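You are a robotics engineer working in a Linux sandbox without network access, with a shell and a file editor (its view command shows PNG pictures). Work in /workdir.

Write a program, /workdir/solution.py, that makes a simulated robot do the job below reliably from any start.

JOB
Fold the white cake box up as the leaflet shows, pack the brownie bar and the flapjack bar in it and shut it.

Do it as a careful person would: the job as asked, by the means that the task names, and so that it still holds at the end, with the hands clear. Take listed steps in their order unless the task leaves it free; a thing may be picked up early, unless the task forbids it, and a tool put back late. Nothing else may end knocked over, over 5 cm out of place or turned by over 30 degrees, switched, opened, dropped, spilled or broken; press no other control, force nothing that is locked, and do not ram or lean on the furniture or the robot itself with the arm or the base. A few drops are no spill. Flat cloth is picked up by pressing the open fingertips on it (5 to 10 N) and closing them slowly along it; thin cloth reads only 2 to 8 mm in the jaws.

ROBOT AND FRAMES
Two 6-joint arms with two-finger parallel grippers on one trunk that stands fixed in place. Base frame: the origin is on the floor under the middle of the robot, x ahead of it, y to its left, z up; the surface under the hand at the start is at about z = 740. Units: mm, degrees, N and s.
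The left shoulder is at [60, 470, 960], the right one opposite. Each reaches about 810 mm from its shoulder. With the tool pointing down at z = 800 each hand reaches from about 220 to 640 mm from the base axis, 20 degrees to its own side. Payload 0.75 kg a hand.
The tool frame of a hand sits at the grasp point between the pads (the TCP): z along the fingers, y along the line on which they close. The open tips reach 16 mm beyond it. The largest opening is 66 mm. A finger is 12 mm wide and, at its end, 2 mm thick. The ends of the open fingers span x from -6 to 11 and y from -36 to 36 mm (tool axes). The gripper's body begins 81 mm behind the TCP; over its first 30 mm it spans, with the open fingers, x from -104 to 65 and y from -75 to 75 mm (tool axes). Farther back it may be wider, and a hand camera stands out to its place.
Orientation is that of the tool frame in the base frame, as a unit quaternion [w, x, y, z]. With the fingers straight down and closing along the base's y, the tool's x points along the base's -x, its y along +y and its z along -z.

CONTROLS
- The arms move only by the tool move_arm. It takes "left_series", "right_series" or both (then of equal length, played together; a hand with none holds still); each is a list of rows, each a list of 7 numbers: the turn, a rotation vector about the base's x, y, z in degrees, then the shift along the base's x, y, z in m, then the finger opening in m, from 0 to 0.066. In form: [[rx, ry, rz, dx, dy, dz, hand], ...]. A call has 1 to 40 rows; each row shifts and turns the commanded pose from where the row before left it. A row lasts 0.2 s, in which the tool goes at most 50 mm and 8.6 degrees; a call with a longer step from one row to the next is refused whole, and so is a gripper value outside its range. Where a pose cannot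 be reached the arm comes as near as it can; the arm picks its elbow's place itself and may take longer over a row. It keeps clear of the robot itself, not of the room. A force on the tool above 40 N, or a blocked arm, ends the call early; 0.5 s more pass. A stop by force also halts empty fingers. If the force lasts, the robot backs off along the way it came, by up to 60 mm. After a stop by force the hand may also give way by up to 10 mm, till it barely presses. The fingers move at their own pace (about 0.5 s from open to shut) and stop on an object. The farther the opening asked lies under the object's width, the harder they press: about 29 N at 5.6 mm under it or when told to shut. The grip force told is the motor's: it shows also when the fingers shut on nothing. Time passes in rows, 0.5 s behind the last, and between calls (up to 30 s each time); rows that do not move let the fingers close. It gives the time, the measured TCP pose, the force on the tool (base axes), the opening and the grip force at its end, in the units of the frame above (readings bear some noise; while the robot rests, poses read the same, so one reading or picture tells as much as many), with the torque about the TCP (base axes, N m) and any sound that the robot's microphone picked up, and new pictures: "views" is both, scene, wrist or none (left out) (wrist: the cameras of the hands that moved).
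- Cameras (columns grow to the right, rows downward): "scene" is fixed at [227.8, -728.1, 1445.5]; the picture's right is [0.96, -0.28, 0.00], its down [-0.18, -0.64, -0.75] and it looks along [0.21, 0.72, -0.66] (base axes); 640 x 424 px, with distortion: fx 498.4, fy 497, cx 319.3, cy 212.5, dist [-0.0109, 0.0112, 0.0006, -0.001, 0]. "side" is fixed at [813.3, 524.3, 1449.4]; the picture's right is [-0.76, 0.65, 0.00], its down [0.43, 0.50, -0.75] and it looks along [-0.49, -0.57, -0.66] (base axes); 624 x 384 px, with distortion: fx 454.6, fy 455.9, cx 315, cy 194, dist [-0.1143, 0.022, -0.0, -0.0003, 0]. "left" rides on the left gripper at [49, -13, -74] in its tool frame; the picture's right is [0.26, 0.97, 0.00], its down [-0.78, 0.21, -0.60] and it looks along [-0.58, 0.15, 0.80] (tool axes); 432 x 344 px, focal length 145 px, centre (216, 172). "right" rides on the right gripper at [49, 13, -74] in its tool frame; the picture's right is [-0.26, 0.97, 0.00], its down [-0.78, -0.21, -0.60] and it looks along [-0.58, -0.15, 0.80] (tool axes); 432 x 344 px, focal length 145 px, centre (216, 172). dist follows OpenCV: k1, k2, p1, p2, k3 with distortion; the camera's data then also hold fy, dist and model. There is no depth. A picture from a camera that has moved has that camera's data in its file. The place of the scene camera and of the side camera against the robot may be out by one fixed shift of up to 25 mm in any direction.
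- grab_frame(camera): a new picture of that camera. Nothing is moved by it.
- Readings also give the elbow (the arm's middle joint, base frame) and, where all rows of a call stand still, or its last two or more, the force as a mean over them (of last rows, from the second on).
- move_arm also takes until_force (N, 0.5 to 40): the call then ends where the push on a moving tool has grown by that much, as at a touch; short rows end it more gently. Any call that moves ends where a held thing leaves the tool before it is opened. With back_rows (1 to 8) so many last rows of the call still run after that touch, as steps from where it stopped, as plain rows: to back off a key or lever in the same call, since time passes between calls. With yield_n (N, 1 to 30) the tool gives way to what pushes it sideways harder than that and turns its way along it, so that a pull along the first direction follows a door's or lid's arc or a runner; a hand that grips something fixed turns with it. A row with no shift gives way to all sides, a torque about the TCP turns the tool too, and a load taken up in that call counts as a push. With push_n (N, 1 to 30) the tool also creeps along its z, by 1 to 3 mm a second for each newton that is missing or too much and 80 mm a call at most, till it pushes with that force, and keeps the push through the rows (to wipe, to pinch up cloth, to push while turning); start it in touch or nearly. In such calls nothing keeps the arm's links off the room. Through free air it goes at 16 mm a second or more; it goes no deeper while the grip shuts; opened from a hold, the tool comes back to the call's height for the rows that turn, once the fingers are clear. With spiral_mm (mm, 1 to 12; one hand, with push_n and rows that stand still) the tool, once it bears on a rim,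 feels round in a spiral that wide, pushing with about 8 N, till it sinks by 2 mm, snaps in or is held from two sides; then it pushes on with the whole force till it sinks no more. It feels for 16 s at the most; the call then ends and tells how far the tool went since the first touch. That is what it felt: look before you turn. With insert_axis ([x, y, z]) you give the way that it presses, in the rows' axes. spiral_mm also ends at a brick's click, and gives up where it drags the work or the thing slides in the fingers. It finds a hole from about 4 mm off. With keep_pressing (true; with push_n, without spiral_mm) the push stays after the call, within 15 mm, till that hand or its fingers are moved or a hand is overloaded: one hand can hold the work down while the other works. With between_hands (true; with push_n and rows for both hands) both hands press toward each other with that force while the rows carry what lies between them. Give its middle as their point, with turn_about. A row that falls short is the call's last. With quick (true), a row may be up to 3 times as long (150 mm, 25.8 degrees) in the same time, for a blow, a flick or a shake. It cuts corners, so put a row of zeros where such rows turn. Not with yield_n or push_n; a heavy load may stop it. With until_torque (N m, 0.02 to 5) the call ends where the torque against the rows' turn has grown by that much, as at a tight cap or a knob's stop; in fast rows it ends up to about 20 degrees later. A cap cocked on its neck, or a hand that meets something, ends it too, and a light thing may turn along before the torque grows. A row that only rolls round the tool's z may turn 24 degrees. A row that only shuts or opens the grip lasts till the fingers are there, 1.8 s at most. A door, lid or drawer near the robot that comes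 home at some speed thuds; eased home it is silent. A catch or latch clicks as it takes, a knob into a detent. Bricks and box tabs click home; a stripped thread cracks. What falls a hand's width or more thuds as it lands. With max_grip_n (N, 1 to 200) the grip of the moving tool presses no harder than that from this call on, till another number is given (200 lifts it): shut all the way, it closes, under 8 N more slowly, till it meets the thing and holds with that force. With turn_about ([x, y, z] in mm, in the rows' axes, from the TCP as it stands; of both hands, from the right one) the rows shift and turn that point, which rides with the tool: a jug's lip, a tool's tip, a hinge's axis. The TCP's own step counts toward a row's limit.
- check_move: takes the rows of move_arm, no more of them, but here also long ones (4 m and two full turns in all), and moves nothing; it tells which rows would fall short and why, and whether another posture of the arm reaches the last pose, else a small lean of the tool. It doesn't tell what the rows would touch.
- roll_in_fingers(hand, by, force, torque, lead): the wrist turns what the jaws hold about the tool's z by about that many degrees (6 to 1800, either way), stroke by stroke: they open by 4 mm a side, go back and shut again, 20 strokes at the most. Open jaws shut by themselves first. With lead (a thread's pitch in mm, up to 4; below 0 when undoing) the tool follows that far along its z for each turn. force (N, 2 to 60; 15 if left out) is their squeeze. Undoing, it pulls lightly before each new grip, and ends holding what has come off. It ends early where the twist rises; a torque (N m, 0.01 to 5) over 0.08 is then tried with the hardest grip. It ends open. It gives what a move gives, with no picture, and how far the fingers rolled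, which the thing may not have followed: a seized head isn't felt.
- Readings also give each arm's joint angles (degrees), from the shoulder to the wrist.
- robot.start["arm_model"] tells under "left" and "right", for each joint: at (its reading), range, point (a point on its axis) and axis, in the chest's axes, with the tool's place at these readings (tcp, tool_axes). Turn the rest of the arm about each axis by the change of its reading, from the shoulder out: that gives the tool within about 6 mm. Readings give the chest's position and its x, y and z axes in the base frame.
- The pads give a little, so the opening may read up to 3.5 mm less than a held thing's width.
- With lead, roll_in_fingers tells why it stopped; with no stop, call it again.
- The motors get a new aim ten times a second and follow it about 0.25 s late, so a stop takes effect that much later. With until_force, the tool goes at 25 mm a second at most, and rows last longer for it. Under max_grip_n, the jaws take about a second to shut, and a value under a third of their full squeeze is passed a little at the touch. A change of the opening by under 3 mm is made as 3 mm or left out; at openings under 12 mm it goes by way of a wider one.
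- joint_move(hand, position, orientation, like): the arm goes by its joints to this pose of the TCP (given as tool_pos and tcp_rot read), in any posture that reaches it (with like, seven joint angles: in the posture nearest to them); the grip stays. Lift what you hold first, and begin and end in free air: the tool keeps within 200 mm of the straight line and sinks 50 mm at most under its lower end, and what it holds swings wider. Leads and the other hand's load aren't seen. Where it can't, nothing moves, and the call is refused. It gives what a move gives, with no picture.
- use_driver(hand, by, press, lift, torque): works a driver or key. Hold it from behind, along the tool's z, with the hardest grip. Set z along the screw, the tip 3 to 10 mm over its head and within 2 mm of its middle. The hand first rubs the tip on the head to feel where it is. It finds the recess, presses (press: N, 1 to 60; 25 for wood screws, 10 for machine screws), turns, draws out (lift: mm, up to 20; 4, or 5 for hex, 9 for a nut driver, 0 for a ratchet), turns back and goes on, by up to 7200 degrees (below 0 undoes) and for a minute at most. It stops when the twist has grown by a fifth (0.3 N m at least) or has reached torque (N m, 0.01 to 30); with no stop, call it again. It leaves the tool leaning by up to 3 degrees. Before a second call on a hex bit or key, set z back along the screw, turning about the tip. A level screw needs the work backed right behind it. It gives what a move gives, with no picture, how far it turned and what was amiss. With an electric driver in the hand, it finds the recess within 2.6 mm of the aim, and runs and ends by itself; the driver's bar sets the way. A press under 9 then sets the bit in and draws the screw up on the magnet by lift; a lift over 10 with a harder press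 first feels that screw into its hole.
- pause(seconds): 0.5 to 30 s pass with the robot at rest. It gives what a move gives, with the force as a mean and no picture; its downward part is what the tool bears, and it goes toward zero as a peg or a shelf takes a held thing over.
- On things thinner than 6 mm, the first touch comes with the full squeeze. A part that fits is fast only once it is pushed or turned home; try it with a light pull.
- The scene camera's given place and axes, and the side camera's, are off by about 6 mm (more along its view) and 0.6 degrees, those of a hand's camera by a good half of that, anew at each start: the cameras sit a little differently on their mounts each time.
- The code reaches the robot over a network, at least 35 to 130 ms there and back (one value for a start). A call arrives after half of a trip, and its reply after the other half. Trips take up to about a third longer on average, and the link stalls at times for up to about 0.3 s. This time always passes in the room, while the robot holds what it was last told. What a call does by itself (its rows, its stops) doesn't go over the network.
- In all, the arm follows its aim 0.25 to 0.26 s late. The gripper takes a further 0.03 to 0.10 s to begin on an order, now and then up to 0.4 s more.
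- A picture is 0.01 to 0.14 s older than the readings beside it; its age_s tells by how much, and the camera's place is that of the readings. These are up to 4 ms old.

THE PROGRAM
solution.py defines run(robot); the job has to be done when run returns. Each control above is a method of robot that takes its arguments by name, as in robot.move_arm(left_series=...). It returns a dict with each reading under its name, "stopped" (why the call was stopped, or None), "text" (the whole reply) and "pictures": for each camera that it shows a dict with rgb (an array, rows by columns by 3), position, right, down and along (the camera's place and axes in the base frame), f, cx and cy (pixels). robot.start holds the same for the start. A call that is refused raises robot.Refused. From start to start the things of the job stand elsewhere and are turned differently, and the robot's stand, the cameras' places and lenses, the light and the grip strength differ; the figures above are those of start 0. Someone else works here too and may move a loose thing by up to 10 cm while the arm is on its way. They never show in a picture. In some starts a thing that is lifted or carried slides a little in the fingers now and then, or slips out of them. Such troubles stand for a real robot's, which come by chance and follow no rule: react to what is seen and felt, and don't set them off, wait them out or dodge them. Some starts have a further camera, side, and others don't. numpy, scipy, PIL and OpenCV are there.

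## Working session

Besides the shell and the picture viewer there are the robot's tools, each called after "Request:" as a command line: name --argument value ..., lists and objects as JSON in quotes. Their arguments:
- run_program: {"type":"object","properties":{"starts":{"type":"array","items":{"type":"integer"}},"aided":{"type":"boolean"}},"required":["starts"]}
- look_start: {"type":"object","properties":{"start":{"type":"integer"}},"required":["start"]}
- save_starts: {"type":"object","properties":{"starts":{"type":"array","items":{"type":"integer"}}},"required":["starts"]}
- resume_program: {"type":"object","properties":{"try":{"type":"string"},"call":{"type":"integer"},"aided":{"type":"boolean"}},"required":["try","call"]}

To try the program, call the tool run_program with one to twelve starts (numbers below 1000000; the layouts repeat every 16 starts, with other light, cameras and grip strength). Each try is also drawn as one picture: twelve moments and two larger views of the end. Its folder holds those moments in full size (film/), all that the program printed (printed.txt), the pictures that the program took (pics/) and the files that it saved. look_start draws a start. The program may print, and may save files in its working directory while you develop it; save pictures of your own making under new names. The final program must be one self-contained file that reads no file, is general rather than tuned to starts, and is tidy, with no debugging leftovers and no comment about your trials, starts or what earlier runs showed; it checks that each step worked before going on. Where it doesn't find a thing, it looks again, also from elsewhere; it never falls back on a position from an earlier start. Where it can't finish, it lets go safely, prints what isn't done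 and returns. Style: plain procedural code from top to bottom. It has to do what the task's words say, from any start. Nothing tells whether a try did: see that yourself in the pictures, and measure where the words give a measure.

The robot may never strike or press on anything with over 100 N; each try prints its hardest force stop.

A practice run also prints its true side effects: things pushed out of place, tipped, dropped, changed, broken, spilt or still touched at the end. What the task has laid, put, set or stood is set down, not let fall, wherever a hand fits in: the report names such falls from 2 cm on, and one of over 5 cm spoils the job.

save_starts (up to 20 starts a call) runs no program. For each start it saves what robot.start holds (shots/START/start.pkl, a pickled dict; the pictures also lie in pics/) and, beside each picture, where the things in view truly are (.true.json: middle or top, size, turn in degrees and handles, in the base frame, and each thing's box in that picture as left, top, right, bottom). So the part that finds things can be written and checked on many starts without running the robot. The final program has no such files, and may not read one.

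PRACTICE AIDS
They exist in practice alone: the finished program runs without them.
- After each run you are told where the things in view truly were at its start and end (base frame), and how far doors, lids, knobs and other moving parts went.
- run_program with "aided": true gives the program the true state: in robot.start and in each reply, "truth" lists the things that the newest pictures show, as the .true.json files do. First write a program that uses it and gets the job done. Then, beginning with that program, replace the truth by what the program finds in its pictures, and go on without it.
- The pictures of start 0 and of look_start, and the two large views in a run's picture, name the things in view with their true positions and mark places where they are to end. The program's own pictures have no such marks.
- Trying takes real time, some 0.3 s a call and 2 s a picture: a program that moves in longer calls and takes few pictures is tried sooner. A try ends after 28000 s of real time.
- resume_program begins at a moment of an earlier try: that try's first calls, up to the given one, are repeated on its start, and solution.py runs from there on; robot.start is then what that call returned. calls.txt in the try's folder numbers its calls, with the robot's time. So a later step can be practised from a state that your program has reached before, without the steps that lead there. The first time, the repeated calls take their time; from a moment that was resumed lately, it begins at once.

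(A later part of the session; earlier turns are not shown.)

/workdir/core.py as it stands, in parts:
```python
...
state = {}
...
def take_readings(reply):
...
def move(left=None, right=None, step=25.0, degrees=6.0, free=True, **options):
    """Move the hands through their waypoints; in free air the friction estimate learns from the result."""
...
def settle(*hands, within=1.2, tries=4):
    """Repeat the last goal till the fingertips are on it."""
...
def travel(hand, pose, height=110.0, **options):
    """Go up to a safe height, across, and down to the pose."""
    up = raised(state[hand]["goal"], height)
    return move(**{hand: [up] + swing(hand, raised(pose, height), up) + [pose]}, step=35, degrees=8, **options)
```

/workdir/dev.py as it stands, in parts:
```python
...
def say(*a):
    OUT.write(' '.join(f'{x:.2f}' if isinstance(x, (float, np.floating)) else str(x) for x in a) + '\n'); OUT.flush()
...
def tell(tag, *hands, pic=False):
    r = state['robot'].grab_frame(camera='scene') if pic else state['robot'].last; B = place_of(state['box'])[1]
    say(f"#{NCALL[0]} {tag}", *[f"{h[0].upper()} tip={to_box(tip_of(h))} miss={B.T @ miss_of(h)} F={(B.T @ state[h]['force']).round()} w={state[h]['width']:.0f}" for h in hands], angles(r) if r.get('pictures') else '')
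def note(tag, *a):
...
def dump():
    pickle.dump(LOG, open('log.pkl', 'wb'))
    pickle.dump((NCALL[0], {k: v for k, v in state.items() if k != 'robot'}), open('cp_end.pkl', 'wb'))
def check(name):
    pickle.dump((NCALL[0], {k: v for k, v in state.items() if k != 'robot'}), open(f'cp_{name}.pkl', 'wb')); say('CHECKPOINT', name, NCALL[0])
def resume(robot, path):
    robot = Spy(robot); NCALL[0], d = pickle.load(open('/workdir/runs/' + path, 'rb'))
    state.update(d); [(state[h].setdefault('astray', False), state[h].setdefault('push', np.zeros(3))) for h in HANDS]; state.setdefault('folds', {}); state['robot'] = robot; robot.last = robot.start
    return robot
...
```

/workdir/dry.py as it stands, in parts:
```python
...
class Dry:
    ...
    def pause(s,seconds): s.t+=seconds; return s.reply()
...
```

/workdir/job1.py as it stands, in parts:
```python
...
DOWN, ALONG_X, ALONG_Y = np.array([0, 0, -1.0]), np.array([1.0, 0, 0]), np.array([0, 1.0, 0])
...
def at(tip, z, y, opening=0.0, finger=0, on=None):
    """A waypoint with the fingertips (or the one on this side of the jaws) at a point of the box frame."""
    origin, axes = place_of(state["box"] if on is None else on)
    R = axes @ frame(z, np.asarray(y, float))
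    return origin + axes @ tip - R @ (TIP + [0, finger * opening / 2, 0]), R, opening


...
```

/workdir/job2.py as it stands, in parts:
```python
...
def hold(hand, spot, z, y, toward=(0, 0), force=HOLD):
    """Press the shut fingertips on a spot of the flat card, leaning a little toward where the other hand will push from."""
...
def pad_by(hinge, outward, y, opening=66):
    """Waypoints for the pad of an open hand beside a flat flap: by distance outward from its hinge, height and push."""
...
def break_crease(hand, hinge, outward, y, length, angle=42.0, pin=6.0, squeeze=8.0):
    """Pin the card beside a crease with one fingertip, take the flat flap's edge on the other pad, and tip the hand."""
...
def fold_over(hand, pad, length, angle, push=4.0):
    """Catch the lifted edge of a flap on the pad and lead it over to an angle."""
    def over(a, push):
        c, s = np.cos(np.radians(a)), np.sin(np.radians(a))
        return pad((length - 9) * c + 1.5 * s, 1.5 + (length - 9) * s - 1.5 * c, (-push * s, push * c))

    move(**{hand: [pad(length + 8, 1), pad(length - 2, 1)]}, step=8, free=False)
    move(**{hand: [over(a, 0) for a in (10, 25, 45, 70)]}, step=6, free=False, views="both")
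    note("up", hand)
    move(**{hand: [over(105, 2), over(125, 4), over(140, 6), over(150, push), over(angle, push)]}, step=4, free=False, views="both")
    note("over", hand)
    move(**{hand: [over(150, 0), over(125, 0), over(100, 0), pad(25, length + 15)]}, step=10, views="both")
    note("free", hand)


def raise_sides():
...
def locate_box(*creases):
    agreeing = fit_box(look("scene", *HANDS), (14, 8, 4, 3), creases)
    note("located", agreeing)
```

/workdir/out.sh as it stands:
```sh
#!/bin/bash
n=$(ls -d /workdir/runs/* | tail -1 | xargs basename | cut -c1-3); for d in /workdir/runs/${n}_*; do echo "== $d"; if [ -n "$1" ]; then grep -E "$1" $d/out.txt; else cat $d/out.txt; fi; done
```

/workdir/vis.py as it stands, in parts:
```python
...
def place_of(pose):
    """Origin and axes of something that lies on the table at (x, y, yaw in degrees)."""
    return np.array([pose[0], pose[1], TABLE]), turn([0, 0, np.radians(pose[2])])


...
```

```bash
cd /workdir; cat vis.py; cat d1.py; cat dr.py; ls runs | tail -20
```

```text
# ---------------------------------------------------------------- the blank

# Box frame: origin under the middle of the floor, Y toward the front wall, X across, Z up.
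CARD = 3.0
BAR = np.array([46.0, 100.0, 18.0])
BAR_END = np.array([(-23, 19), (23, 19), (23, 50), (-23, 50)], float)


def panels():
    """Each panel of the flat blank: its parent, the direction away from its hinge, and its corners from the hinge round."""
    def whole(*half):
        return list(half) + [(-x, y) for x, y in half[::-1]]

    table = {"floor": (None, (0, 0), whole((81.5, -86.7), (81.5, 86.7))),
             "front": ("floor", (0, 1), whole((83.3, 86.7), (83.3, 139.7))),
             "top": ("front", (0, 1), whole((83.3, 139.7), (83.3, 146.3))),
             "inner": ("top", (0, 1), whole((79.2, 146.3), (76.1, 198.8), (62, 198.8), (62, 201.7), (28, 201.7), (28, 198.8))),
             "back": ("floor", (0, -1), whole((81.8, -86.7), (81.8, -139.7))),
             "lid": ("back", (0, -1), whole((77.1, -139.7), (77.1, -303))),
             "flap": ("lid", (0, -1), whole((72.7, -303), (60.7, -347.9)))}
    ear = np.array([(83, 83.2), (83, 143.6), (123, 143.6), (133.1, 123.5), (133.1, 83.2)])
    wing = np.array([(77.1, -145.5), (91.7, -150.7), (106.6, -166.6), (122.4, -195.2), (122.4, -278.9), (77.1, -296.6)])
    for side in (-1, 1):
        table["side", side] = "floor", (side, 0), np.array([(81.5, -84), (135, -84), (135, 84), (81.5, 84)]) * [side, 1]
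        table["wing", side] = "lid", (side, 0), wing * [side, 1]
        for end in (-1, 1):
            table["ear", side, end] = ("side", side), (0, end), ear * [side, end]
    return {name: (parent, np.array([*outward, 0.0]), np.c_[corners, np.full(len(corners), CARD / 2)])
            for name, (parent, outward, corners) in table.items()}


def border(corners, spacing=6.0):
    """Points round a panel, with the border's direction at each."""
    points, along = [], []
    for a, b in zip(corners, np.roll(corners, -1, 0)):
        length = np.linalg.norm(b - a)
        if length > 10:
            for t in np.linspace(2.5 / length, 1 - 2.5 / length, max(2, int(length / spacing))):
                points.append(a + t * (b - a))
                along.append((b - a) / length)
    return np.array(points), np.array(along)


PANELS = panels()
BORDERS = {name: border(corners) for name, (_, _, corners) in PANELS.items()}


def place_of(pose):
    """Origin and axes of something that lies on the table at (x, y, yaw in degrees)."""
    return np.array([pose[0], pose[1], TABLE]), turn([0, 0, np.radians(pose[2])])


def folded(pose, folds):
    """Origin and axes that take each panel from the flat blank to its place, with the creases at these angles."""
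    places = {"floor": place_of(pose)}
    for name, (parent, outward, corners) in PANELS.items():
        if parent:
            origin, axes = places[parent]
            bent = axes @ turn(np.array([outward[1], -outward[0], 0]) * np.radians(folds.get(name, 0)))
            places[name] = origin + (axes - bent) @ corners[0], bent
    return places


# ---------------------------------------------------------------- cameras

def views_in(reply):
    """The pictures of a reply, each with its camera's data and its pixels sorted by colour."""
    views = []
    for name, picture in (reply.get("pictures") or {}).items():
        view = {key: picture[key] for key in ("f", "fy", "cx", "cy", "dist") if key in picture}
        place = np.array(picture["position"], float)
        axes = Rotation.from_matrix(np.column_stack([picture["right"], picture["down"], picture["along"]])).as_matrix()
        if name in HANDS:
            arm = state[name]
            p, R = forward(arm, arm["q"])[:2]
            place, axes = arm.setdefault("mount", (R.T @ (place - p), R.T @ axes))
            view["q"] = arm["q"].copy()
        else:
            state.setdefault(name, {"cal": np.zeros(6)})
        rgb = np.asarray(picture["rgb"], np.float32)
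        soft = cv2.GaussianBlur(rgb, (0, 0), 1.2)
        light = soft.mean(2)
        bright = light > np.percentile(light, 92)
        tint = np.log((soft[..., 1] + 4) / (soft[..., 0] + 4))
        tint -= np.percentile(tint[bright], 30)
        blue = np.log((soft[..., 2] + 4) / (soft[..., 1] + 4))
        blue -= np.median(blue[bright & (np.abs(tint) < 0.05)])
        view.update(name=name, place=place, axes=axes, rgb=rgb, red=cv2.GaussianBlur(rgb[..., 0], (0, 0), 0.6),
                    table=(tint > 0.14) & (light > 25),
                    card=(np.abs(tint) < 0.08) & (light > 0.55 * np.percentile(light, 95)),
                    brownie=(tint < -0.15) & (blue > -0.3) & (light > 20), flapjack=(tint < -0.06) & (blue < -0.4))
        views.append(view)
    return views


def camera_pose(view, cal=None):
    cal = state[view["name"]]["cal"] if cal is None else cal
    p, R = true_pose(state[view["name"]], view["q"], cal) if "q" in view else (np.zeros(3), np.eye(3))
    return p + R @ (view["place"] + cal[-6:-3]), R @ turn(np.radians(cal[-3:])) @ view["axes"]


def project(view, points, pose=None):
    """Pixel (column, row) of each point; far outside the picture for points behind the camera."""
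    place, axes = pose or camera_pose(view)
    local = (points - place) @ axes
    x, y = (local[..., :2] / np.maximum(local[..., 2:], 1e-3)).T
    if "dist" in view:
        k1, k2, p1, p2, k3 = view["dist"]
        r = np.minimum(x * x + y * y, 1.5)
        gain = 1 + k1 * r + k2 * r ** 2 + k3 * r ** 3
        x, y = x * gain + 2 * p1 * x * y + p2 * (r + 2 * x * x), y * gain + p1 * (r + 2 * y * y) + 2 * p2 * x * y
    return np.array([view["f"] * x + view["cx"], view.get("fy", view["f"]) * y + view["cy"]]).T - 0.5


def sample(image, pixels, order=1):
    pixels = pixels.clip(-9, 3000)
    return map_coordinates(image, [pixels[..., 1], pixels[..., 0]], output=np.float32, order=order, cval=0)


def table_grid(middle, reach, cell):
    """Points on the table round (x, y), rows along x and columns along y."""
    x, y = np.meshgrid(*(np.arange(m - r, m + r, cell) for m, r in zip(middle, reach)), indexing="ij")
    return np.dstack([x, y, np.full(x.shape, TABLE)])


def best_match(seen, grid, shapes, margin, yaws):
    """Score and pose (x, y, yaw) at which `seen` is highest inside the shapes and lowest round them."""
    cell = grid[1, 0, 0] - grid[0, 0, 0]
    reach = int((np.linalg.norm(np.vstack(shapes), axis=1).max() + margin) / cell) + 1
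    seen = np.pad(seen.astype(np.float32), reach)
    disc = cv2.getStructuringElement(cv2.MORPH_ELLIPSE, (2 * int(margin / cell) + 1,) * 2)
    best = (-np.inf, None)
    for yaw in yaws:
        inside = np.zeros((2 * reach + 1, 2 * reach + 1), np.uint8)
        for shape in shapes:
            corners = shape @ place_of((0, 0, yaw))[1][:2, :2].T / cell + reach
            cv2.fillPoly(inside, [np.round(corners[:, ::-1] * 16).astype(np.int32)], 1, shift=4)
        around = cv2.dilate(inside, disc) - inside
        score = cv2.matchTemplate(seen, (inside / inside.sum() - around / around.sum()).astype(np.float32), cv2.TM_CCORR)
        spot = np.unravel_index(score.argmax(), score.shape)
        if score[spot] > best[0]:
            best = (score[spot], np.array([*grid[spot][:2], yaw]))
    return best


def search_bar(views, name, near=None, floor=0.0):
    """Score (1 at best) and pose of a bar's two coloured ends; its length lies along the pose's Y."""
    def match(grid, yaws):
        seen, count = 0.0, 0.0
        for view in views:
            low, high = (project(view, grid + [0, 0, floor + height]) for height in (1, BAR[2] - 1))
            colour = np.minimum(sample(view[name], low), sample(view[name], high))
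            other = np.maximum(*(sample(view["table"] | view["card"], pixels) for pixels in (low, high)))
            weight = view["f"] / np.linalg.norm(grid - camera_pose(view)[0], axis=2)
            seen, count = seen + colour * weight, count + np.maximum(colour, other) * weight
        return best_match(seen / (count + 0.05), grid, [BAR_END, -BAR_END], 10, yaws)

    rough = match(table_grid(*((near[:2], (150, 150)) if near is not None else ((450, 0), (330, 560))), 4.0), range(0, 180, 10))[1]
    return match(table_grid(rough[:2], (75, 75), 1.0), rough[2] + np.arange(-10, 10.1, 1.0))


# ---------------------------------------------------------------- finding and measuring the box

def search_blank(views):
    """Score and rough pose of the flat blank: where its outline has card inside and table outside."""
    grid = table_grid((450, -100), (410, 700), 5.0)
    seen = sum(sample(view["card"] * 1.0 - view["table"], project(view, grid), 0) for view in views)
    return best_match(np.clip(seen, -1.5, 1.5), grid, [corners[:, :2] for _, _, corners in PANELS.values()], 25, range(-180, 180, 4))


def silhouette(view, places, camera):
    """The pixels that the box covers."""
    mask = np.zeros(view["red"].shape, np.uint8)
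    for name, (origin, axes) in places.items():
        corners = PANELS[name][2]
        ring = np.linspace(corners, np.roll(corners, -1, 0), 8, axis=1).reshape(-1, 3) @ axes.T + origin
        pixels = project(view, ring, camera).clip(-4000, 4000)
        cv2.fillPoly(mask, [np.round(pixels * 16).astype(np.int32)], 1, shift=4)
    return cv2.morphologyEx(mask, cv2.MORPH_CLOSE, np.ones((3, 3), np.uint8))


def find_edges(view, places, names, reach):
    """The points of the panels' outline that show as card against table within `reach` pixels, and where they show."""
    camera, edges = camera_pose(view), []
    covered = silhouette(view, places, camera)
    steps = np.arange(-reach - 4, reach + 4.01, 0.5)
    for name in names:
        (origin, axes), (flat, along) = places[name], BORDERS[name]
        flat = flat + [0, 0, np.sign((camera[0] - origin) @ axes[:, 2] - CARD / 2)]
        pixels = project(view, origin + flat @ axes.T, camera)
        normal = (project(view, origin + (flat + along) @ axes.T, camera) - pixels)[:, ::-1] * [-1, 1]
        normal /= np.linalg.norm(normal, axis=1)[:, None] + 1e-9
        normal *= (sample(covered, pixels - 3.5 * normal, 0) - sample(covered, pixels + 3.5 * normal, 0))[:, None]
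        line = pixels[:, None] + steps[None, :, None] * normal[:, None]
        red = sample(view["red"], line)
        drop = (red[:, 7:-9] - red[:, 9:-7]) * sample(view["table"], line[:, 16:], 0) * sample(view["card"], line[:, :-16], 0)
        k = drop.argmax(1).clip(1, drop.shape[1] - 2)
        a, b, c = (drop[np.arange(len(k)), k + i] for i in (-1, 0, 1))
        found = (b > 8) & (a > 0) & (c > 0) & (b >= a) & (b >= c)
        offset = steps[k + 8] + 0.5 * np.clip(0.5 * (a - c) / np.minimum(a - 2 * b + c, -1e-6), -1, 1)
        edges.append((name, flat[found], (pixels + offset[:, None] * normal)[found], normal[found]))
    return edges


def edge_errors(view, edges, places, cal):
    points = np.vstack([places[name][0] + flat @ places[name][1].T for name, flat, _, _ in edges])
    seen, normal = (np.vstack([edge[i] for edge in edges]) for i in (2, 3))
    return ((project(view, points, camera_pose(view, cal)) - seen) * normal).sum(1)


ARM_DOUBT = np.array([0.5, 0.5, 0.5, 2.5, 2.5, 2.5, 0.4, 0.4, 0.4, 5, 5, 3, 4, 4, 4, 0.7, 0.7, 0.7])
CAMERA_DOUBT = np.array([15, 15, 15, 0.7, 0.7, 0.7])


def fit_box(views, reaches, creases=(), names=PANELS, calibrate=False):
    """Fit the box's pose and the angles of some creases, and if asked the errors of arms and cameras, to the pictures.

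    Returns how many edge points of each picture agree with the fit."""
    def places_at(x):
        return folded(x[:3], {**state["folds"], **dict(zip(creases, x[3:]))})

    cameras = sorted({view["name"] for view in views}) if calibrate else []
    shape = 3 + len(creases)
    sizes = np.cumsum([shape] + [len(state[camera]["cal"]) for camera in cameras])
    slots = {camera: np.arange(sizes[i], sizes[i + 1]) for i, camera in enumerate(cameras)}
    x = np.concatenate([state["box"], [state["folds"].get(name, 0) for name in creases]] + [state[camera]["cal"] for camera in cameras])
    prior = np.concatenate([x[:shape], np.zeros(len(x) - shape)])
    doubt = np.concatenate([[30, 30, 10], [3] * len(creases)] + [ARM_DOUBT if camera in HANDS else CAMERA_DOUBT for camera in cameras])
    for reach in reaches:
        scale = max(0.5, reach / 6)
        found = [find_edges(view, places_at(x), names, reach) for view in views]
        for _ in range(3):
            H, g, agreeing = np.diag(1.0 / doubt ** 2), (x - prior) / doubt ** 2, []
            trials = [places_at(y) for y in x[:shape] + 0.01 * np.eye(shape + 1, shape, -1)]
            for view, edges in zip(views, found):
                cal, slot = (x[slots[view["name"]]], slots[view["name"]]) if calibrate else (None, np.arange(0))
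                errors = np.array([edge_errors(view, edges, places, cal) for places in trials]
                                  + [edge_errors(view, edges, trials[0], cal + step) for step in 0.01 * np.eye(len(slot))])
                e, J, slot = errors[0], (errors[1:] - errors[0]).T / 0.01, np.r_[0:shape, slot]
                weight = 1 / (1 + (e / scale) ** 2) / max(1.0, scale) ** 2
                H[np.ix_(slot, slot)] += J.T @ (J * weight[:, None])
                g[slot] += J.T @ (e * weight)
                agreeing.append(int((np.abs(e) < 1.5).sum()))
            x = x - np.linalg.solve(H, g)
        state["box"] = x[:3]
        state["folds"].update(zip(creases, x[3:shape]))
        for camera in cameras:
            state[camera]["cal"] = x[slots[camera]]
    return np.array(agreeing)
def locate_box(*a): pass
def force_lead(*a): return np.zeros(6)
def note(tag,*a):
    if tag in("off","free","pinched","press","upright"): robot.report(tag)
def resume(*a): rest(*HANDS); return robot
def dump(): pass
def say(*a): print(*a)
exec(open(sys.argv[-1].replace('d1.py','exp/'+__import__('os').environ['E']+'.py')).read()); run(robot)
import sys,dry,numpy as np
src=''.join(open(f).read() for f in sys.argv[1:-1]); exec(src)
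np.set_printoptions(precision=1,suppress=True)
def dead_band(arm,q): return np.zeros((2,6))
def bear(*a): pass
def note(*a): pass
def tell(*a,**k): pass
def check(*a): pass
def say(*a): pass
def need(*a): pass
robot=dry.Dry(globals()); set_up(robot); state['box']=SIDES_POSE.copy()
exec(open(sys.argv[-1]).read())
017_start13
018_start13
019_start13
020_start13
021_start13
022_start13
023_start13
024_start13
025_start13
026_start13
027_start13
028_start13
029_start13
030_start13
031_start13
032_start13
033_start13
034_start13
035_start13
035_start3
```

```bash
cd /workdir; cat runs/035_start13/out.txt | tail -22; echo; cat runs/035_start3/out.txt | tail -40; cat job2_old.py; cat job3_old.py | sed -n 40,140p
```

```text
#79 blank [ 2.1 -1.4  8.5] dbox [-1.9  1.6  0.5] 
#89 slid L tip=[-6.8 50.  10.5] miss=[-1.5  1.9 -1.5] F=[ 11. -12.  -9.] w=0 R tip=[  27.9 -179.4   11.8] miss=[-0.9  0.  -0.2] F=[-3. -2. -8.] w=0 
#94 blank [-1.7  1.2  4.3] dbox [-1.7  1.2  0.3] 
#104 slid L tip=[-4.1 55.8 10.6] miss=[ 1.3  5.3 -1.4] F=[ 4. -4. -8.] w=0 R tip=[  12.6 -179.4   10.3] miss=[ 0.6 -0.5 -1.7] F=[-3. -1. -9.] w=0 
#109 blank [-1.6  1.1  3.1] dbox [-2.6  1.1  0.1] 
#119 slid L tip=[-3.9 54.8  9.8] miss=[ 0.3  4.2 -2.2] F=[  9. -12.  -8.] w=0 R tip=[   7.1 -179.    11.2] miss=[-1.1  0.1 -0.8] F=[-3. -0. -9.] w=0 
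#124 blank [-1.3  1.5  2.8] dbox [-2.3  1.5 -0.2] 
#143 calibrate dbox [-1.5  1.4 -0.2] 
    2.59 [238 185  87  92 190 146  77  76  89  64 194 158  66  87 144 144 146 124   2  49 196] [ 390.5 -101.4   -2.8]
    left [-0.3  0.2 -0.   2.   0.6 -1.3  0.2 -0.2  0.2  4.5  0.5  0.1  4.  -0.9 -2.2  0.1  0.7  0.1] [-0.6  0.5  0.6  1.6]
    right [ 0.4 -0.3  0.2 -2.  -1.7  1.4 -0.1  0.1  0.2 -3.6 -0.3 -0.5 -1.  -1.6  2.7 -0.1 -0.2  0.1] [-0.1  0.7  1.4 -0.1]
CHECKPOINT cal 143
#145 pinned R tip=[-106.7  -54.8    1.4] miss=[-0.   0.2  0.7] F=[ 5.  6. 29.] w=63 
#146 edge R tip=[-105.7  -54.4    1.3] miss=[-0.5  0.6  0.6] F=[-7. -7. 28.] w=58 
#147 tipped R tip=[-99.8 -54.2  19.8] miss=[-0.7  0.8 -0.3] F=[-11.  -7.  23.] w=54 dbox [-2.5  1.4 -0.2] RS=43
#149 off R tip=[-106.   -53.7   71.3] miss=[1.  1.3 1.3] F=[10. 11. -5.] w=66 dbox [ 0.5  2.4 -0.2] RS=17
#152 located [202  95  84] [ 392.1 -100.5   -2.8] RS=17 | true dbox [-1.1  1.5 -0.2] 
#155 pinned R tip=[107.1 -54.9   1.2] miss=[0.4 0.1 0.6] F=[19. 14. 26.] w=62 
#156 edge R tip=[105.4 -54.9   1.3] miss=[0.2 0.1 0.6] F=[ 7.  3. 23.] w=58 
#157 tipped R tip=[ 91.  -60.1  11.7] miss=[-8.1 -5.1 -8.4] F=[0. 3. 6.] w=26 dbox [ 0.9 -1.5 -0.2] LS=4
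#159 off R tip=[107.4 -55.6  70.5] miss=[ 0.4 -0.6  0.5] F=[-14. -12.   1.] w=66 dbox [-4.1 -1.5 -0.2] 
FAILED LS only 4.1

#14 bar brownie 0.66 [327. 215.  80.] [326. 213.  80.] (0, 0)
#17 gripped 39.80
#17 set down 39.80
#22 bar brownie 0.66 [328. 214.  80.] [326. 212.  80.] (0, 0)
#25 gripped 42.20
#27 set down 39.00
#35 bar flapjack 0.69 [461. 152.  60.] [460. 152.  60.] (0, 0)
#39 gripped 44.20
#42 set down 44.20
#51 blank [ 34.3 -12.7 -16.6] dbox [ 5.3 -1.7  0.4] 
#58 slid L tip=[41.9 27.7 12.7] miss=[-1.5  1.3  0.7] F=[  4. -10. -10.] w=0 R tip=[ -17.8 -193.7   13.2] miss=[4.6 0.3 1.2] F=[  0.  -1. -10.] w=0 
#66 blank [ 7.8  0.4 -6.4] dbox [ 4.8 -1.6 -0.4] 
#73 slid L tip=[14.4 51.4 13.6] miss=[1.9 1.6 1.6] F=[  9. -13.  -8.] w=0 R tip=[ -12.4 -179.7   11.9] miss=[ 0.2 -0.9 -0.1] F=[ 13.   4. -10.] w=0 
#81 blank [ 4.8  0.5 -3.7] dbox [ 4.8 -1.5  0.3] 
#88 slid L tip=[ 7.4 49.4 11.8] miss=[-0.1 -0.8 -0.2] F=[ 10. -13. -10.] w=0 R tip=[  -9.3 -180.6   10.3] miss=[-2.7 -1.3 -1.7] F=[12.  5. -9.] w=0 
#96 blank [ 5.8  1.6 -2.4] dbox [ 4.8 -1.4 -0.4] 
#115 calibrate dbox [ 5.5 -1.5 -0.4] 
    2.74 [237 195  98  94 195 156  82  79  99  67 183 152  69 120 144 130 150 133 113  59 197] [ 383.5 -101.5    2.4]
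    left [ 0.3 -0.3  0.5 -1.3  0.1 -0.1  0.1  0.1 -0.2 -2.7  1.4  1.   3.9 -1.4 -0.  -0.2  0.4  0. ] [-0.9  0.3  0.6  0.1]
    right [-0.3 -0.4  0.1  1.9  2.2 -2.5  0.2  0.3 -0.2  2.8 -1.1 -0.4  6.6 -3.3 -1.2 -0.2 -0.3 -0.1] [-0.3  0.4  1.3 -0.6]
CHECKPOINT cal 115
#119 pinned R tip=[-107.8  -55.4    1.5] miss=[-1.1 -0.4  0.8] F=[ 4. 10. 29.] w=62 
#120 edge R tip=[-105.5  -55.9    1.5] miss=[-0.3 -0.9  0.7] F=[-7. -7. 24.] w=57 
#121 tipped R tip=[-98.8 -55.4  20.3] miss=[ 0.3 -0.4  0.2] F=[-10.  -8.  22.] w=54 dbox [ 5.5 -1.5  0.6] RS=43
#123 off R tip=[-107.8  -53.3   71.7] miss=[-0.8  1.7  1.8] F=[12. 12. -4.] w=66 dbox [ 6.5 -0.5 -0.4] RS=16
#126 located [195  97  88] [ 385.1 -100.5    2.5] RS=15 | true dbox [ 4.9 -1.5 -0.5] 
#129 pinned R tip=[106.7 -55.    0.9] miss=[-0.  -0.   0.2] F=[14. 10. 26.] w=63 
#130 edge R tip=[103.7 -55.8   1.4] miss=[-1.5 -0.8  0.6] F=[21. 14.  9.] w=59 
#131 tipped R tip=[ 93.1 -57.2  17.9] miss=[-5.9 -2.2 -2.2] F=[ 2.  6. 10.] w=46 dbox [ 5.9 -2.5 -0.5] LS=15
#133 off R tip=[106.9 -56.5  67.4] miss=[-0.  -1.5 -2.6] F=[-14. -11.   2.] w=66 dbox [ 5.9 -3.5 -0.5] 
#136 located [208  90  73] [ 385.2 -102.7    2. ] RS=15 LS=14 | true dbox [ 5.8 -1.3 -0. ] 
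#139 touch L tip=[ 1.1 34.7  6. ] miss=[ 1.1 -0.3  4. ] F=[-6. 10.  8.] w=0 
#140 press L tip=[ 1.3 34.4  5.6] miss=[0. 0. 0.] F=[ 10. -15.  16.] w=0 
#143 located [210   9 161] [ 386.1 -103.9    2. ] RS=15 LS=14 | true dbox [ 5.9 -1.1 -0. ] 
#145 up R tip=[-70.1 -52.5  41.4] miss=[-4.9  2.5 -4.2] F=[ -4.  -1. -13.] w=66 dbox [ 4.9 -1.1 -0. ] RS=67
  STOP 146 stopped in row 21 (right hand): the force on the tool passed its limit at 40 N (the readin
#146 over R tip=[-13.5 -51.7  25.9] miss=[0. 0. 0.] F=[-1. -1.  4.] w=66 dbox [ 4.9 -0.1 -0. ] RS=149 RFE=-39 RBE=-39
#147 free R tip=[-67.9 -50.   81.8] miss=[ 5.7  5.  10.5] F=[ 9. 11. -5.] w=66 dbox [16.9  1.9  3. ] RS=77 RFE=-16 RBE=-16
#150 located [193   8  85] [ 397.7 -100.5    5. ] RS=76 LS=14 RFE=-36 RBE=-36 | true dbox [ 5.3 -1.5 -0. ] 
FAILED RS only 76.9

# ---------------------------------------------------------------- folding

HOLD = 26.0     # N with which one hand keeps the card in place


def hold(hand, spot, z, y, toward=(0, 0), force=HOLD):
    """Press the shut fingertips on a spot of the flat card, leaning a little toward where the other hand will push from."""
    travel(hand, at((*spot, 16), z, y))
    settle(hand, within=2, tries=2)
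    move(**{hand: at((*spot, 2), z, y)}, step=4, free=False)
    note("touch", hand)
    bear(hand, place_of(state["box"])[1] @ [6 * toward[0], 6 * toward[1], -force])
    note("press", hand)


def pad_by(hinge, outward, y, opening=66):
    """Waypoints for the pad of an open hand beside a flat flap: by distance outward from its hinge, height and push."""
    outward = np.array([*outward, 0.0])

    def pad(distance, height, push=(0, 0), tilt=5.0):
        pose = at([*hinge, height] + distance * outward, DOWN - np.tan(np.radians(tilt)) * outward, y, opening, np.sign(outward @ y))
        return *pose, place_of(state["box"])[1] @ (push[0] * outward - push[1] * DOWN)

    return pad


def break_crease(hand, pad, length, angle, follow, push=14.0):
    """Lift a flat flap's edge by the friction of a pad that turns with it, so that it stays a little off the table."""
    def edge(a):
        c, s = np.cos(np.radians(a)), np.sin(np.radians(a))
        return pad(length * c + 1.5 * s, length * s + 1.5 * (1 - c), (-push * c - 2.5 * s, 2.5 * c - push * s), 5 - min(a, follow))

    travel(hand, pad(length + 6, 14), 75)
    move(**{hand: [pad(length + 5, -1), pad(length + 4, -1, (0, -5)), pad(length, -1, (-10, -5)), pad(length, -1, (-push, -3))]}, step=3, free=False)
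    note("in", hand)
    move(**{hand: [pad(length, -1, (-push, 0))] + [edge(a) for a in (0, 1, 2, 4, *np.linspace(7, angle, 6))]}, step=10, free=False, views="both")
    note("arc", hand)
    move(**{hand: pad(length + 8, length * np.sin(np.radians(angle)) + 4)}, step=10, free=False, views="both")
    note("off", hand)


def fold_over(hand, pad, length, angle):
    """Catch the lifted edge of a flap on the pad and lead it over to an angle."""
    def over(a, push):
        c, s = np.cos(np.radians(a)), np.sin(np.radians(a))
        return pad((length - 13) * c + 1.5 * s, 1.5 + (length - 13) * s - 1.5 * c, (-push * s, push * c))

    move(**{hand: [pad(length + 8, 2), pad(length - 2, 2)]}, step=8, free=False)
    move(**{hand: [over(a, 0) for a in (10, 25, 45, 70)]}, step=6, free=False, views="both")
    note("up", hand)
    move(**{hand: [over(105, 2), over(135, 5), over(150, 10), over(angle, 12)]}, step=5, free=False, views="both")
    note("over", hand)
    move(**{hand: [over(140, 0), over(100, 0), pad(25, length + 15)]}, step=10, views="both")
    note("free", hand)


def raise_sides():
    hold("left", (0, 40), (0.1, -0.65, -1), -ALONG_X)
    for side in (-1, 1):
        bear("left", place_of(state["box"])[1] @ [6 * side, 0, -HOLD])
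        pad = pad_by((side * 81.5, -55), (side, 0), ALONG_X)
        break_crease("right", pad, 53.5, 36, 0)
        need("RS" if side < 0 else "LS", 5)
        fold_over("right", pad, 53.5, 163)
        state["folds"].update({("side", side): 85, ("ear", side, 1): -36, ("ear", side, -1): -36})
        locate_box(("side", side), ("ear", side, 1), ("ear", side, -1))


def locate_box(*creases):
    agreeing = fit_box(look("scene", *HANDS), (14, 8, 4, 3), creases)
    note("located", agreeing)
    hold("right", (0, -35), (0, 0.65, -1), ALONG_X, toward=(0, 0.5))
    let_go("left")
    for side in (1, -1):
        fold_ear("left", side, 1, 148)


def jaws(lower, upper):
    """Waypoint of the left hand with its two fingertips at these (Y, Z) in the middle of the box."""
    across = np.subtract(lower, upper)
    return at((0, *np.add(lower, upper) / 2), (0, across[1], -across[0]), (0, *across), np.linalg.norm(across))


def fold_front():
    locate_box()
    break_crease("left", pad_by((0, 146.3), (0, 1), ALONG_Y, 52), 52.5, 52, 28)
    raise_front()


def raise_front():
    pad = pad_by((0, 86.7), (0, 1), ALONG_Y, 52)
    move(left=[pad(125, 25, tilt=45), pad(122, 2, tilt=45)], step=10, free=False)
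    move(left=[pad(104, 1, tilt=45), pad(100, 12, tilt=45)], step=6, free=False, views="both")
    note("under", "left")
    move(left=[pad(r * np.cos(np.radians(a)), r * np.sin(np.radians(a)), tilt=45) for r, a in ((93, 25), (90, 40))], step=10, free=False, views="both")
    note("up", "left")
    move(left=[pad(r * np.cos(np.radians(a)), r * np.sin(np.radians(a)), tilt=45) for r, a in ((88, 55), (88, 70), (88, 85), (88, 98))], step=10, free=False, views="both")
    note("up", "left")
    move(left=[pad(40, 85, tilt=45), pad(90, 90, tilt=45), pad(125, 90, tilt=45)], step=15, views="both")
    note("free", "left")
    need('FW', 20); check("lifted")
    roll_front()


def roll_front():
    def tip(angle, opening, tilt=50):
        angle, tilt = np.radians([angle, tilt])
        upper = np.array([86.7 + 86 * np.cos(angle), 1.5 + 86 * np.sin(angle)])
        return jaws(upper + max(opening, 0.1) * np.array([np.cos(tilt), -np.sin(tilt)]), upper)

    move(left=[jaws((205.1, 69.9), (205, 70)), jaws((180.1, 39.9), (180, 40))], step=15)
    note("beside", "left")
    move(left=[tip(angle, opening) for angle, opening in ((25, 0), (40, 0))], step=10, free=False, views="both")
    note("half", "left")
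    move(left=[tip(angle, opening) for angle, opening in ((55, 15), (70, 30), (85, 45))], step=10, free=False, views="both")
    note("upright", "left")
    for lower, upper in (((103, 48), (70, 86)), ((90, 42), (51.4, 76.6)), ((87, 34), (45.1, 56)), ((86, 26), (48, 38)), ((86, 21), (59, 25)), ((86, 20), (70, 20))):
        move(left=jaws(lower, upper), step=6, degrees=4, free=False, views="both")
        note("roll", "left")
    grip("left", 4)
    tell("pinch", "left", pic=True)
    grip("left", 30)
    tell("open", "left", pic=True)
```

```bash
cd /workdir; cat runs/020_start13/out.txt | head -30; echo; cat runs/032_start13/out.txt | head -12; cat dry.py | head -80
```

```text
#92 touch L tip=[ 1.2 24.   5.9] miss=[ 1.2 -1.   3.9] F=[-7.  8.  8.] w=0 
#93 press L tip=[ 1.1 23.9  5.4] miss=[0. 0. 0.] F=[ 19. -21.  22.] w=0 
#96 in R tip=[-103.8  -55.2    1.8] miss=[-2.7 -0.2  0.2] F=[-14. -11.  10.] w=66 
#97 arc R tip=[-92.9 -56.1  31. ] miss=[-0.5 -1.1 -2.3] F=[-13.  -1.  -7.] w=66 dbox [-1.6  2.   0.7] RS=33
#98 off R tip=[-108.5  -53.8   40.2] miss=[1.6 1.2 1.5] F=[ 7. 12. -7.] w=66 dbox [-1.6  2.   0.7] RS=11
#101 over 135 R tip=[-24.2 -54.7  32.7] miss=[-3.9  0.3 -1.2] F=[-12.  -9.   4.] w=66 dbox [-1.6  2.   0.7] RS=132
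#102 over 145 R tip=[-19.9 -54.5  28.9] miss=[-4.1  0.5  0.4] F=[-16. -12.   9.] w=66 dbox [-1.6  2.   0.7] RS=139 RFE=-8 RBE=-8
#103 over 155 R tip=[-17.9 -54.6  26.1] miss=[-5.6  0.4  3.6] F=[-16. -13.  15.] w=66 dbox [-1.6  2.   0.7] RS=145 RFE=-21 RBE=-21
#104 over 165 R tip=[-15.1 -54.3  22.7] miss=[-5.2  0.7  6.7] F=[-16. -14.  20.] w=66 dbox [-1.6  2.   0.7] RS=151 RFE=-42 RBE=-42
#105 over 170 R tip=[-12.5 -54.6  17.3] miss=[-3.3  0.4  4.7] F=[-14. -14.  20.] w=66 dbox [-1.6  2.   0.7] RS=161 RFE=-76 RBE=-76
#106 free R tip=[-73.9 -55.1  73.7] miss=[-0.3 -0.1  2.5] F=[ 9. 13. -5.] w=66 dbox [-1.6  3.   0.7] RS=86 RFE=-36 RBE=-36
#108 later dbox [-2.6  3.   0.7] RS=86 RFE=-36 RBE=-36

#92 touch L tip=[ 1.  38.6  5.8] miss=[ 1.  -1.4  3.8] F=[-9. 10. 10.] w=0 
#93 press L tip=[ 1.  38.3  5.3] miss=[0. 0. 0.] F=[ 16. -15.  24.] w=0 
#96 in R tip=[-100.8  -57.4    2.2] miss=[ 1.3 -2.4  0.3] F=[-15. -14.   8.] w=66 
#97 arc R tip=[-79.9 -61.3  34. ] miss=[12.9 -6.3 -0.6] F=[-2. -2. -7.] w=66 dbox [-0.6  1.   0.7] RS=7
#98 off R tip=[-109.9  -54.8   39.3] miss=[0.2 0.2 1. ] F=[ 6. 13. -5.] w=66 dbox [-0.6  1.   0.7] 
#100 up R tip=[-72.7 -54.9  41.9] miss=[-8.8  0.1  0. ] F=[-7. -4. -6.] w=66 dbox [-0.6  1.   0.7] RS=62
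#101 over R tip=[-14.2 -54.5  24.7] miss=[-3.9  0.5  7. ] F=[-17. -17.  25.] w=66 dbox [-0.6  2.   0.7] RS=149 RFE=-33 RBE=-33
#102 free R tip=[-73.8 -55.7  72.2] miss=[-0.1 -0.7  0.9] F=[ 8. 13. -4.] w=66 dbox [-1.6  2.   0.7] RS=76 RFE=-18 RBE=-18
#105 located [132  32  82] [391.4 -42.9  -2.1] RS=89 RFE=-36 RBE=-28 | true dbox [-1.4  1.9  0.1] 
#108 in R tip=[101.7 -55.5   2.5] miss=[-0.5 -0.5  0.6] F=[29. 16. -1.] w=66 
  STOP 109 stopped in row 11 (left hand): the force on the tool passed its limit at 40 N (the reading
#109 arc R tip=[ 91.8 -61.5  17.1] miss=[0. 0. 0.] F=[-17. -14.   2.] w=66 dbox [-6.4  2.9 -2.9] 
# offline kinematic stand-in for the robot, with a rough clearance model
import pickle,sys,numpy as np
def hand_balls(p,R,w):
    B=[]
    for s in(-1,1):
        for z,r in((13,3),(5,6),(-8,9),(-25,13),(-45,17),(-68,21)): B.append((3,s*(w/2+r),z,r))
    for y in range(-60,61,20): B.append((0,y,-97,20))
    for y in(-14,14): B+=[(50,y,-84,19),(30,y,-100,16),(-92,y,-115,22),(-60,y,-115,16)]
    for z in(-125,-160,-200): B.append((0,0,z,36))
    B=np.array(B,float); return p+B[:,:3]@R.T,B[:,3]
def balls(g,hand,q=None,w=None):
    arm=g['state'][hand]; q=arm['q'] if q is None else q; p,R=g['true_pose'](arm,q); P=g['forward'](arm,q)[2]
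    c,r=hand_balls(p,R,arm['opening'] if w is None else w); t=np.linspace(0,1,7)[:,None]
    return np.vstack([c,P[2]+t*(P[4]-P[2])]),np.r_[r,np.full(7,36.)]
def gap(a,b): return (np.linalg.norm(a[0][:,None]-b[0][None],axis=2)-a[1][:,None]-b[1][None]).min()
def room(b):
    c,r=b; body=np.arange(len(r))>=12
    plate=(np.hypot(np.maximum(c[:,0]-190,0),np.maximum(c[:,2]-835,0))-r).min()
    leaf=(np.maximum((545-c[:,0])*.81+(c[:,2]-740)*.59,c[:,2]-1005)-r).min()
    return plate,leaf,(c[body,2]-740-r[body]).min()
class Dry:
    class Refused(Exception): pass
    def __init__(s,g,st=10):
        s.g=g; s.start=pickle.load(open(f'/workdir/shots/{st}/start.pkl','rb')); s.q=None; s.t=0; s.reset(); s.extra=None
    def reset(s): s.worst=np.full(5,999.); s.q5=999; s.q6=0; s.q3=999; s.q4=0; s.F=0; s.Fv=0
    def report(s,tag):
        print(f'{tag:28s} t={s.t:.0f} hands {s.worst[0]:.0f} plate {s.worst[1]:.0f} leaf {s.worst[2]:.0f} table {s.worst[3]:.0f} extra {s.worst[4]:.0f} q3>{s.q3:.0f} |q4|<{s.q4:.0f} q5>{s.q5:.0f} |q6|<{s.q6:.0f} F {s.F:.0f} {s.Fv}'); s.reset()
    def move_arm(s,left_series=None,right_series=None,**k):
        g=s.g; S=g['state']
        if s.q is None: s.q={h:S[h]['aim'].copy() for h in g['HANDS']}; s.w={h:66. for h in g['HANDS']}
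        ser={h:v for h,v in(('left',left_series),('right',right_series)) if v}; n=len(list(ser.values())[0]); s.t+=n*.2+.6; assert n<=40
        cmd={h:g['forward'](S[h],s.q[h])[:2] for h in ser}
        for i in range(n):
            for h,rows in ser.items():
                r=np.array(rows[i]); assert np.linalg.norm(r[:3])<=8.6 and np.linalg.norm(r[3:6])<=.05
                q0=s.q[h].copy(); cmd[h]=(cmd[h][0]+r[3:6]*1000,g['turn'](np.radians(r[:3]))@cmd[h][1]); s.q[h],e=g['inverse'](S[h],*cmd[h],s.q[h]); s.w[h]=r[6]*1000
                p,R,P,A=g['forward'](S[h],s.q[h]); J=np.vstack([np.cross(A,p-P).T/1000,A.T]); tq=g['gravity'](S[h],s.q[h])
                F=np.linalg.solve(J.T,-np.sign(s.q[h]-q0)*np.radians([0.18,0.45+0.1*abs(tq[1]),0.55,0.2,0.27,0.25])*g['STIFFNESS'])[:3]
                if p[2]<800 and np.linalg.norm(F)>s.F: s.F=np.linalg.norm(F); s.Fv=F.round()
                if e>1: print("SHORT",h,e)
                d=np.degrees(s.q[h]); s.q5=min(s.q5,d[4]); s.q6=max(s.q6,abs(d[5])); s.q3=min(s.q3,d[2]); s.q4=max(s.q4,abs(d[3]))
            b={h:balls(g,h,s.q[h],s.w[h]) for h in s.q}
            for h in ser: s.worst=np.minimum(s.worst,[gap(b['left'],b['right']),*room(b[h]),s.extra(b[h]) if s.extra else 999])
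        return s.reply()
    def reply(s):
        g=s.g; r={'stopped':None,'text':'','pictures':{}}
        for h in s.q:
            p,R=g['forward'](g['state'][h],s.q[h])[:2]; x,y,z,w=g['Rotation'].from_matrix(R).as_quat()
            r.update({h+'_tool_pos':p,h+'_tcp_rot':[w,x,y,z],h+'_joint angles':np.insert(np.degrees(s.q[h]),2,0),h+'_width':s.w[h],h+'_wrist_force':[0,0,0],h+'_grip_force':0})
        return r
    def pause(s,seconds): s.t+=seconds; return s.reply()
    def grab_frame(s,camera): return {'pictures':{}}
```

View /workdir/start0/pics/000_scene.png

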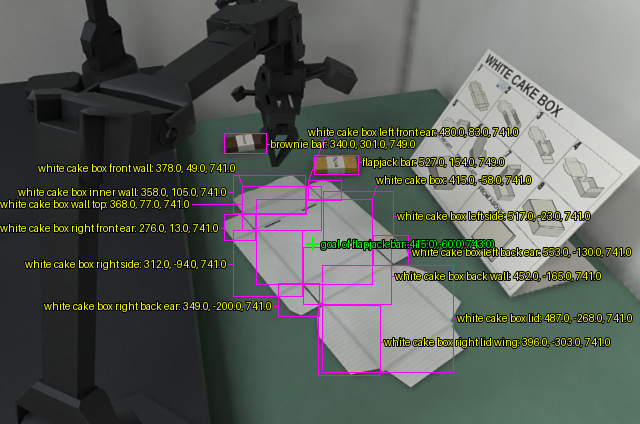

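```bash
cd /workdir; python3 - <<'E'
s=open('job2.py').read()
old=s[s.index('def break_crease'):s.index('def fold_over')]
new='''def break_crease(hand, hinge, outward, y, length, angle=42.0, pin=6.0, squeeze=10.0, pull=8.0):
    """Pin the card beside a crease with one fingertip, take the flat flap's edge on the other pad, and tip the hand."""
    outward = np.array([*outward, 0.0])

    def fingers(tipped, height, opening, press=0.0, pull=0.0):
        width = opening or length + pin
        z = DOWN + np.tan(np.radians(tipped - 2.4)) * outward
        pose = at([*hinge, height] - pin * outward, z, y, width, -np.sign(outward @ y))
        return *pose[:2], opening, press * DOWN - pull * place_of(state["box"])[1] @ outward

    wide = min(66.0, length + pin + 3)
    travel(hand, fingers(0, 14, wide), 75)
    settle(hand)
    move(**{hand: [fingers(0, 2, wide), fingers(0, 2, wide, 22)]}, step=4, free=False)
    note("pinned", hand)
    move(**{hand: [fingers(0, 2, 0, 22)] * 5 + [fingers(0, 2, 0, 22, pull)]}, free=False, max_grip_n=squeeze)
    note("edge", hand)
    for part in ((2, 4, 7, 10), (14, 18, 22, 26), np.linspace(30, angle, 4)):
        move(**{hand: [fingers(a, 2, 0, 22, pull) for a in part]}, free=False, views="both")
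        note("tipped", hand)
    move(**{hand: [fingers(angle, 3, wide - 2, 4), fingers(angle, 10, wide)]}, step=8, free=False, max_grip_n=200)
    move(**{hand: fingers(angle / 2, 60, 66)}, step=15, views="both")
    note("off", hand)


'''
s=s.replace(old,new)
old=s[s.index('    move(**{hand: [over(105, 2)'):s.index('    move(**{hand: [over(150, 0)')]
new='''    move(**{hand: [over(105, 2), over(125, 3), over(140, 4)]}, step=5, free=False, views="both")
    note("over", hand)
    for a, f in ((152, 6), (162, 8), (170, 8)):
        move(**{hand: over(a, f)}, step=4, free=False, views="both")
        note("over", hand)
        take_readings(state["robot"].pause(seconds=3))
        tell("dwelt", hand, pic=True)
'''
s=s.replace(old,new)
open('job2.py','w').write(s)
E
cat > exp/e23.py <<'E'
def run(robot):
    robot=resume(robot,'035_start3/cp_cal.pkl'); STRICT[0]=3
    try:
        raise_sides(); check('sides')
    except Failed as e: say('FAILED',e)
    finally: dump()
E
./mk.sh core.py vis.py job1.py job2.py job3.py dev.py exp/e23.py
```

```text
(no output)
```

Request:
resume_program --try "035_start3" --call 115 --aided true

```text
start 3: the program ran to its end; ended at 295 s after 10 calls; force stops 0; side effects: none; picture: runs/036_start3/film.png
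truly, at the start (base frame, mm): white cake box middle [361.0, -89.0, 741.0], turned -163.0 degrees; brownie bar middle [331.0, 212.0, 749.0], turned 78.0 degrees; white cake box inside top [361.0, -91.0, 743.0], turned -163.0 degrees; flapjack bar middle [466.0, 150.0, 749.0], turned 61.0 degrees; white cake box back wall middle [393.0, -197.0, 741.0], turned to -0.0 degrees (shut 90.0, open 0.0); white cake box left back ear middle [497.0, -166.0, 741.0], turned to 0.0 degrees (shut 90.0, open 0.0); white cake box right back ear middle [290.0, -228.0, 741.0], turned to 0.0 degrees (shut 90.0, open 0.0); white cake box lid middle [424.0, -301.0, 741.0], turned to 0.0 degrees (shut 90.0, open 0.0); white cake box left side middle [464.0, -58.0, 741.0], turned to -0.0 degrees (shut 90.0, open 0.0); white cake box right side middle [257.0, -120.0, 741.0], turned to -0.0 degrees (shut 90.0, open 0.0); white cake box left lid wing middle [519.0, -276.0, 741.0], turned to 0.0 degrees (shut 90.0, open 0.0); white cake box right lid wing middle [332.0, -332.0, 741.0], turned to 0.0 degrees (shut 90.0, open 0.0); white cake box front wall middle [328.0, 20.0, 741.0], turned to -0.0 degrees (shut 90.0, open 0.0); white cake box left front ear middle [432.0, 50.0, 741.0], turned to -0.0 degrees (shut 90.0, open 0.0); white cake box right front ear middle [225.0, -12.0, 741.0], turned to -0.0 degrees (shut 90.0, open 0.0); white cake box inner wall middle [311.0, 76.0, 741.0], turned to -0.0 degrees (shut 90.0, open 0.0)
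truly, at the end (base frame, mm): white cake box middle [403.0, -99.0, 742.0], turned -177.0 degrees; brownie bar middle [488.0, 286.0, 749.0], turned 90.0 degrees; white cake box inside top [404.0, -101.0, 743.0], turned -177.0 degrees; flapjack bar middle [343.0, 287.0, 749.0], turned 91.0 degrees; white cake box right side middle [295.0, -104.0, 741.0], turned to -0.0 degrees (shut 90.0, open 0.0); white cake box right back ear middle [301.0, -217.0, 742.0], turned to 0.5 degrees (shut 90.0, open 0.0); white cake box back wall middle [409.0, -212.0, 742.0], turned to 0.0 degrees (shut 90.0, open 0.0); white cake box right front ear middle [290.0, 8.0, 742.0], turned to 0.1 degrees (shut 90.0, open 0.0); white cake box right lid wing middle [317.0, -328.0, 742.0], turned to 0.1 degrees (shut 90.0, open 0.0); white cake box front wall middle [398.0, 14.0, 742.0], turned to 0.0 degrees (shut 90.0, open 0.0); white cake box lid middle [415.0, -320.0, 741.0], turned to -0.0 degrees (shut 90.0, open 0.0); white cake box wall top middle [396.0, 44.0, 742.0], turned to 0.0 degrees (shut 90.0, open 0.0); white cake box left side middle [511.0, -94.0, 742.0], turned to 0.0 degrees (shut 90.0, open 0.0); white cake box left back ear middle [517.0, -206.0, 742.0], turned to 0.0 degrees (shut 90.0, open 0.0); white cake box inner wall middle [395.0, 73.0, 742.0], turned to 0.0 degrees (shut 90.0, open 0.0); white cake box left lid wing middle [512.0, -319.0, 742.0], turned to 0.1 degrees (shut 90.0, open 0.0)
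truly, parts that move: white cake box back wall turns from 90 (shut) to 0 (open) degrees: -0 at the start, -0 to -0 on the way, 0 at the end; white cake box left back ear turns from 90 (shut) to 0 (open) degrees: 0 at the start, 0 to 0 on the way, 0 at the end; white cake box right back ear turns from 90 (shut) to 0 (open) degrees: 0 at the start, 0 to 0.5 on the way, 0.5 at the end; white cake box lid turns from 90 (shut) to 0 (open) degrees: 0 at the start, 0 to 0 on the way, -0 at the end; white cake box left side turns from 90 (shut) to 0 (open) degrees: -0 at the start, -0 to -0 on the way, 0 at the end; white cake box right side turns from 90 (shut) to 0 (open) degrees: -0 at the start, -0 to 0.2 on the way, -0 at the end; white cake box left lid wing turns from 90 (shut) to 0 (open) degrees: 0 at the start, 0 to 0.1 on the way, 0.1 at the end; white cake box right lid wing turns from 90 (shut) to 0 (open) degrees: 0 at the start, 0 to 0.1 on the way, 0.1 at the end
```

```bash
cd /workdir; ./out.sh
```

```text
== /workdir/runs/036_start3
#119 pinned R tip=[-107.6  -54.2    1.4] miss=[-0.8  0.8  0.7] F=[ 4. 11. 27.] w=63 
#120 edge R tip=[-100.1  -58.1    2. ] miss=[ 5.1 -3.1  1.2] F=[-5. -4.  3.] w=44 
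#121 tipped R tip=[-96.3 -58.    4.9] miss=[ 8.7 -3.  -1. ] F=[-0. -4. 15.] w=30 dbox [15.5 -4.5 -0.4] 
#122 tipped R tip=[-97.6 -61.2   4.1] miss=[ 5.1 -6.2 -9.8] F=[-9. -9.  4.] w=0 dbox [ 6.5 -5.5 -0.4] 
#123 tipped R tip=[-94.1 -61.4   8.4] miss=[  5.   -6.4 -11.8] F=[-13. -10.   4.] w=0 dbox [ 6.5 -5.5 -0.4] 
#125 off R tip=[-108.9  -52.4   72.9] miss=[-2.   2.6  2.9] F=[11. 12. -6.] w=66 dbox [19.5  2.5  0.6] 
FAILED RS only -0.0
```

```bash
cd /workdir; sed -i 's/squeeze=10.0, pull=8.0/squeeze=8.0, pull=0.0/' job2.py
cat > exp/e23.py <<'E'
def run(robot):
    robot=resume(robot,'035_start13/cp_cal.pkl'); STRICT[0]=3
    try:
        hold("left", (-20, 45), (0.1, -0.65, -1), -ALONG_X)
        break_crease("right", (81.5, -55), (1, 0), -ALONG_X, 53.5, 40)
        break_crease("right", (-81.5, -55), (-1, 0), -ALONG_X, 53.5, 40)
        check('lifted'); locate_box()
        fold_over("right", pad_by((-81.5, -55), (-1, 0), ALONG_X), 53.5, 166, 14)
    except Failed as e: say('FAILED',e)
    finally: dump()
E
./mk.sh core.py vis.py job1.py job2.py job3.py dev.py exp/e23.py; E=e23 python3 dr.py core.py vis.py job1.py job2.py job3.py d1.py 2>&1 | tail
```

```text
Traceback (most recent call last):
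  File "/workdir/dr.py", line 12, in <module>
    exec(open(sys.argv[-1]).read())
    ~~~~^^^^^^^^^^^^^^^^^^^^^^^^^^^
  File "<string>", line 8, in <module>
  File "<string>", line 2, in run
NameError: name 'STRICT' is not defined
```

```bash
cd /workdir; sed -i '1i STRICT=[0]' d1.py; E=e23 python3 dr.py core.py vis.py job1.py job2.py job3.py d1.py 2>&1 | tail
```

```text
press                        t=10 hands 159 plate 91 leaf 138 table 36 extra 999 q3>71 |q4|<37 q5>25 |q6|<129 F 29 [-16.  19.  16.]
off                          t=26 hands -10 plate 157 leaf 8 table 53 extra 999 q3>60 |q4|<64 q5>30 |q6|<55 F 43 [ 35.  24. -10.]
off                          t=42 hands -19 plate 13 leaf 61 table 53 extra 999 q3>82 |q4|<24 q5>37 |q6|<60 F 30 [ 20.  20. -11.]
FAILED the right hand can't reach [ 278. -157.  771.]
```

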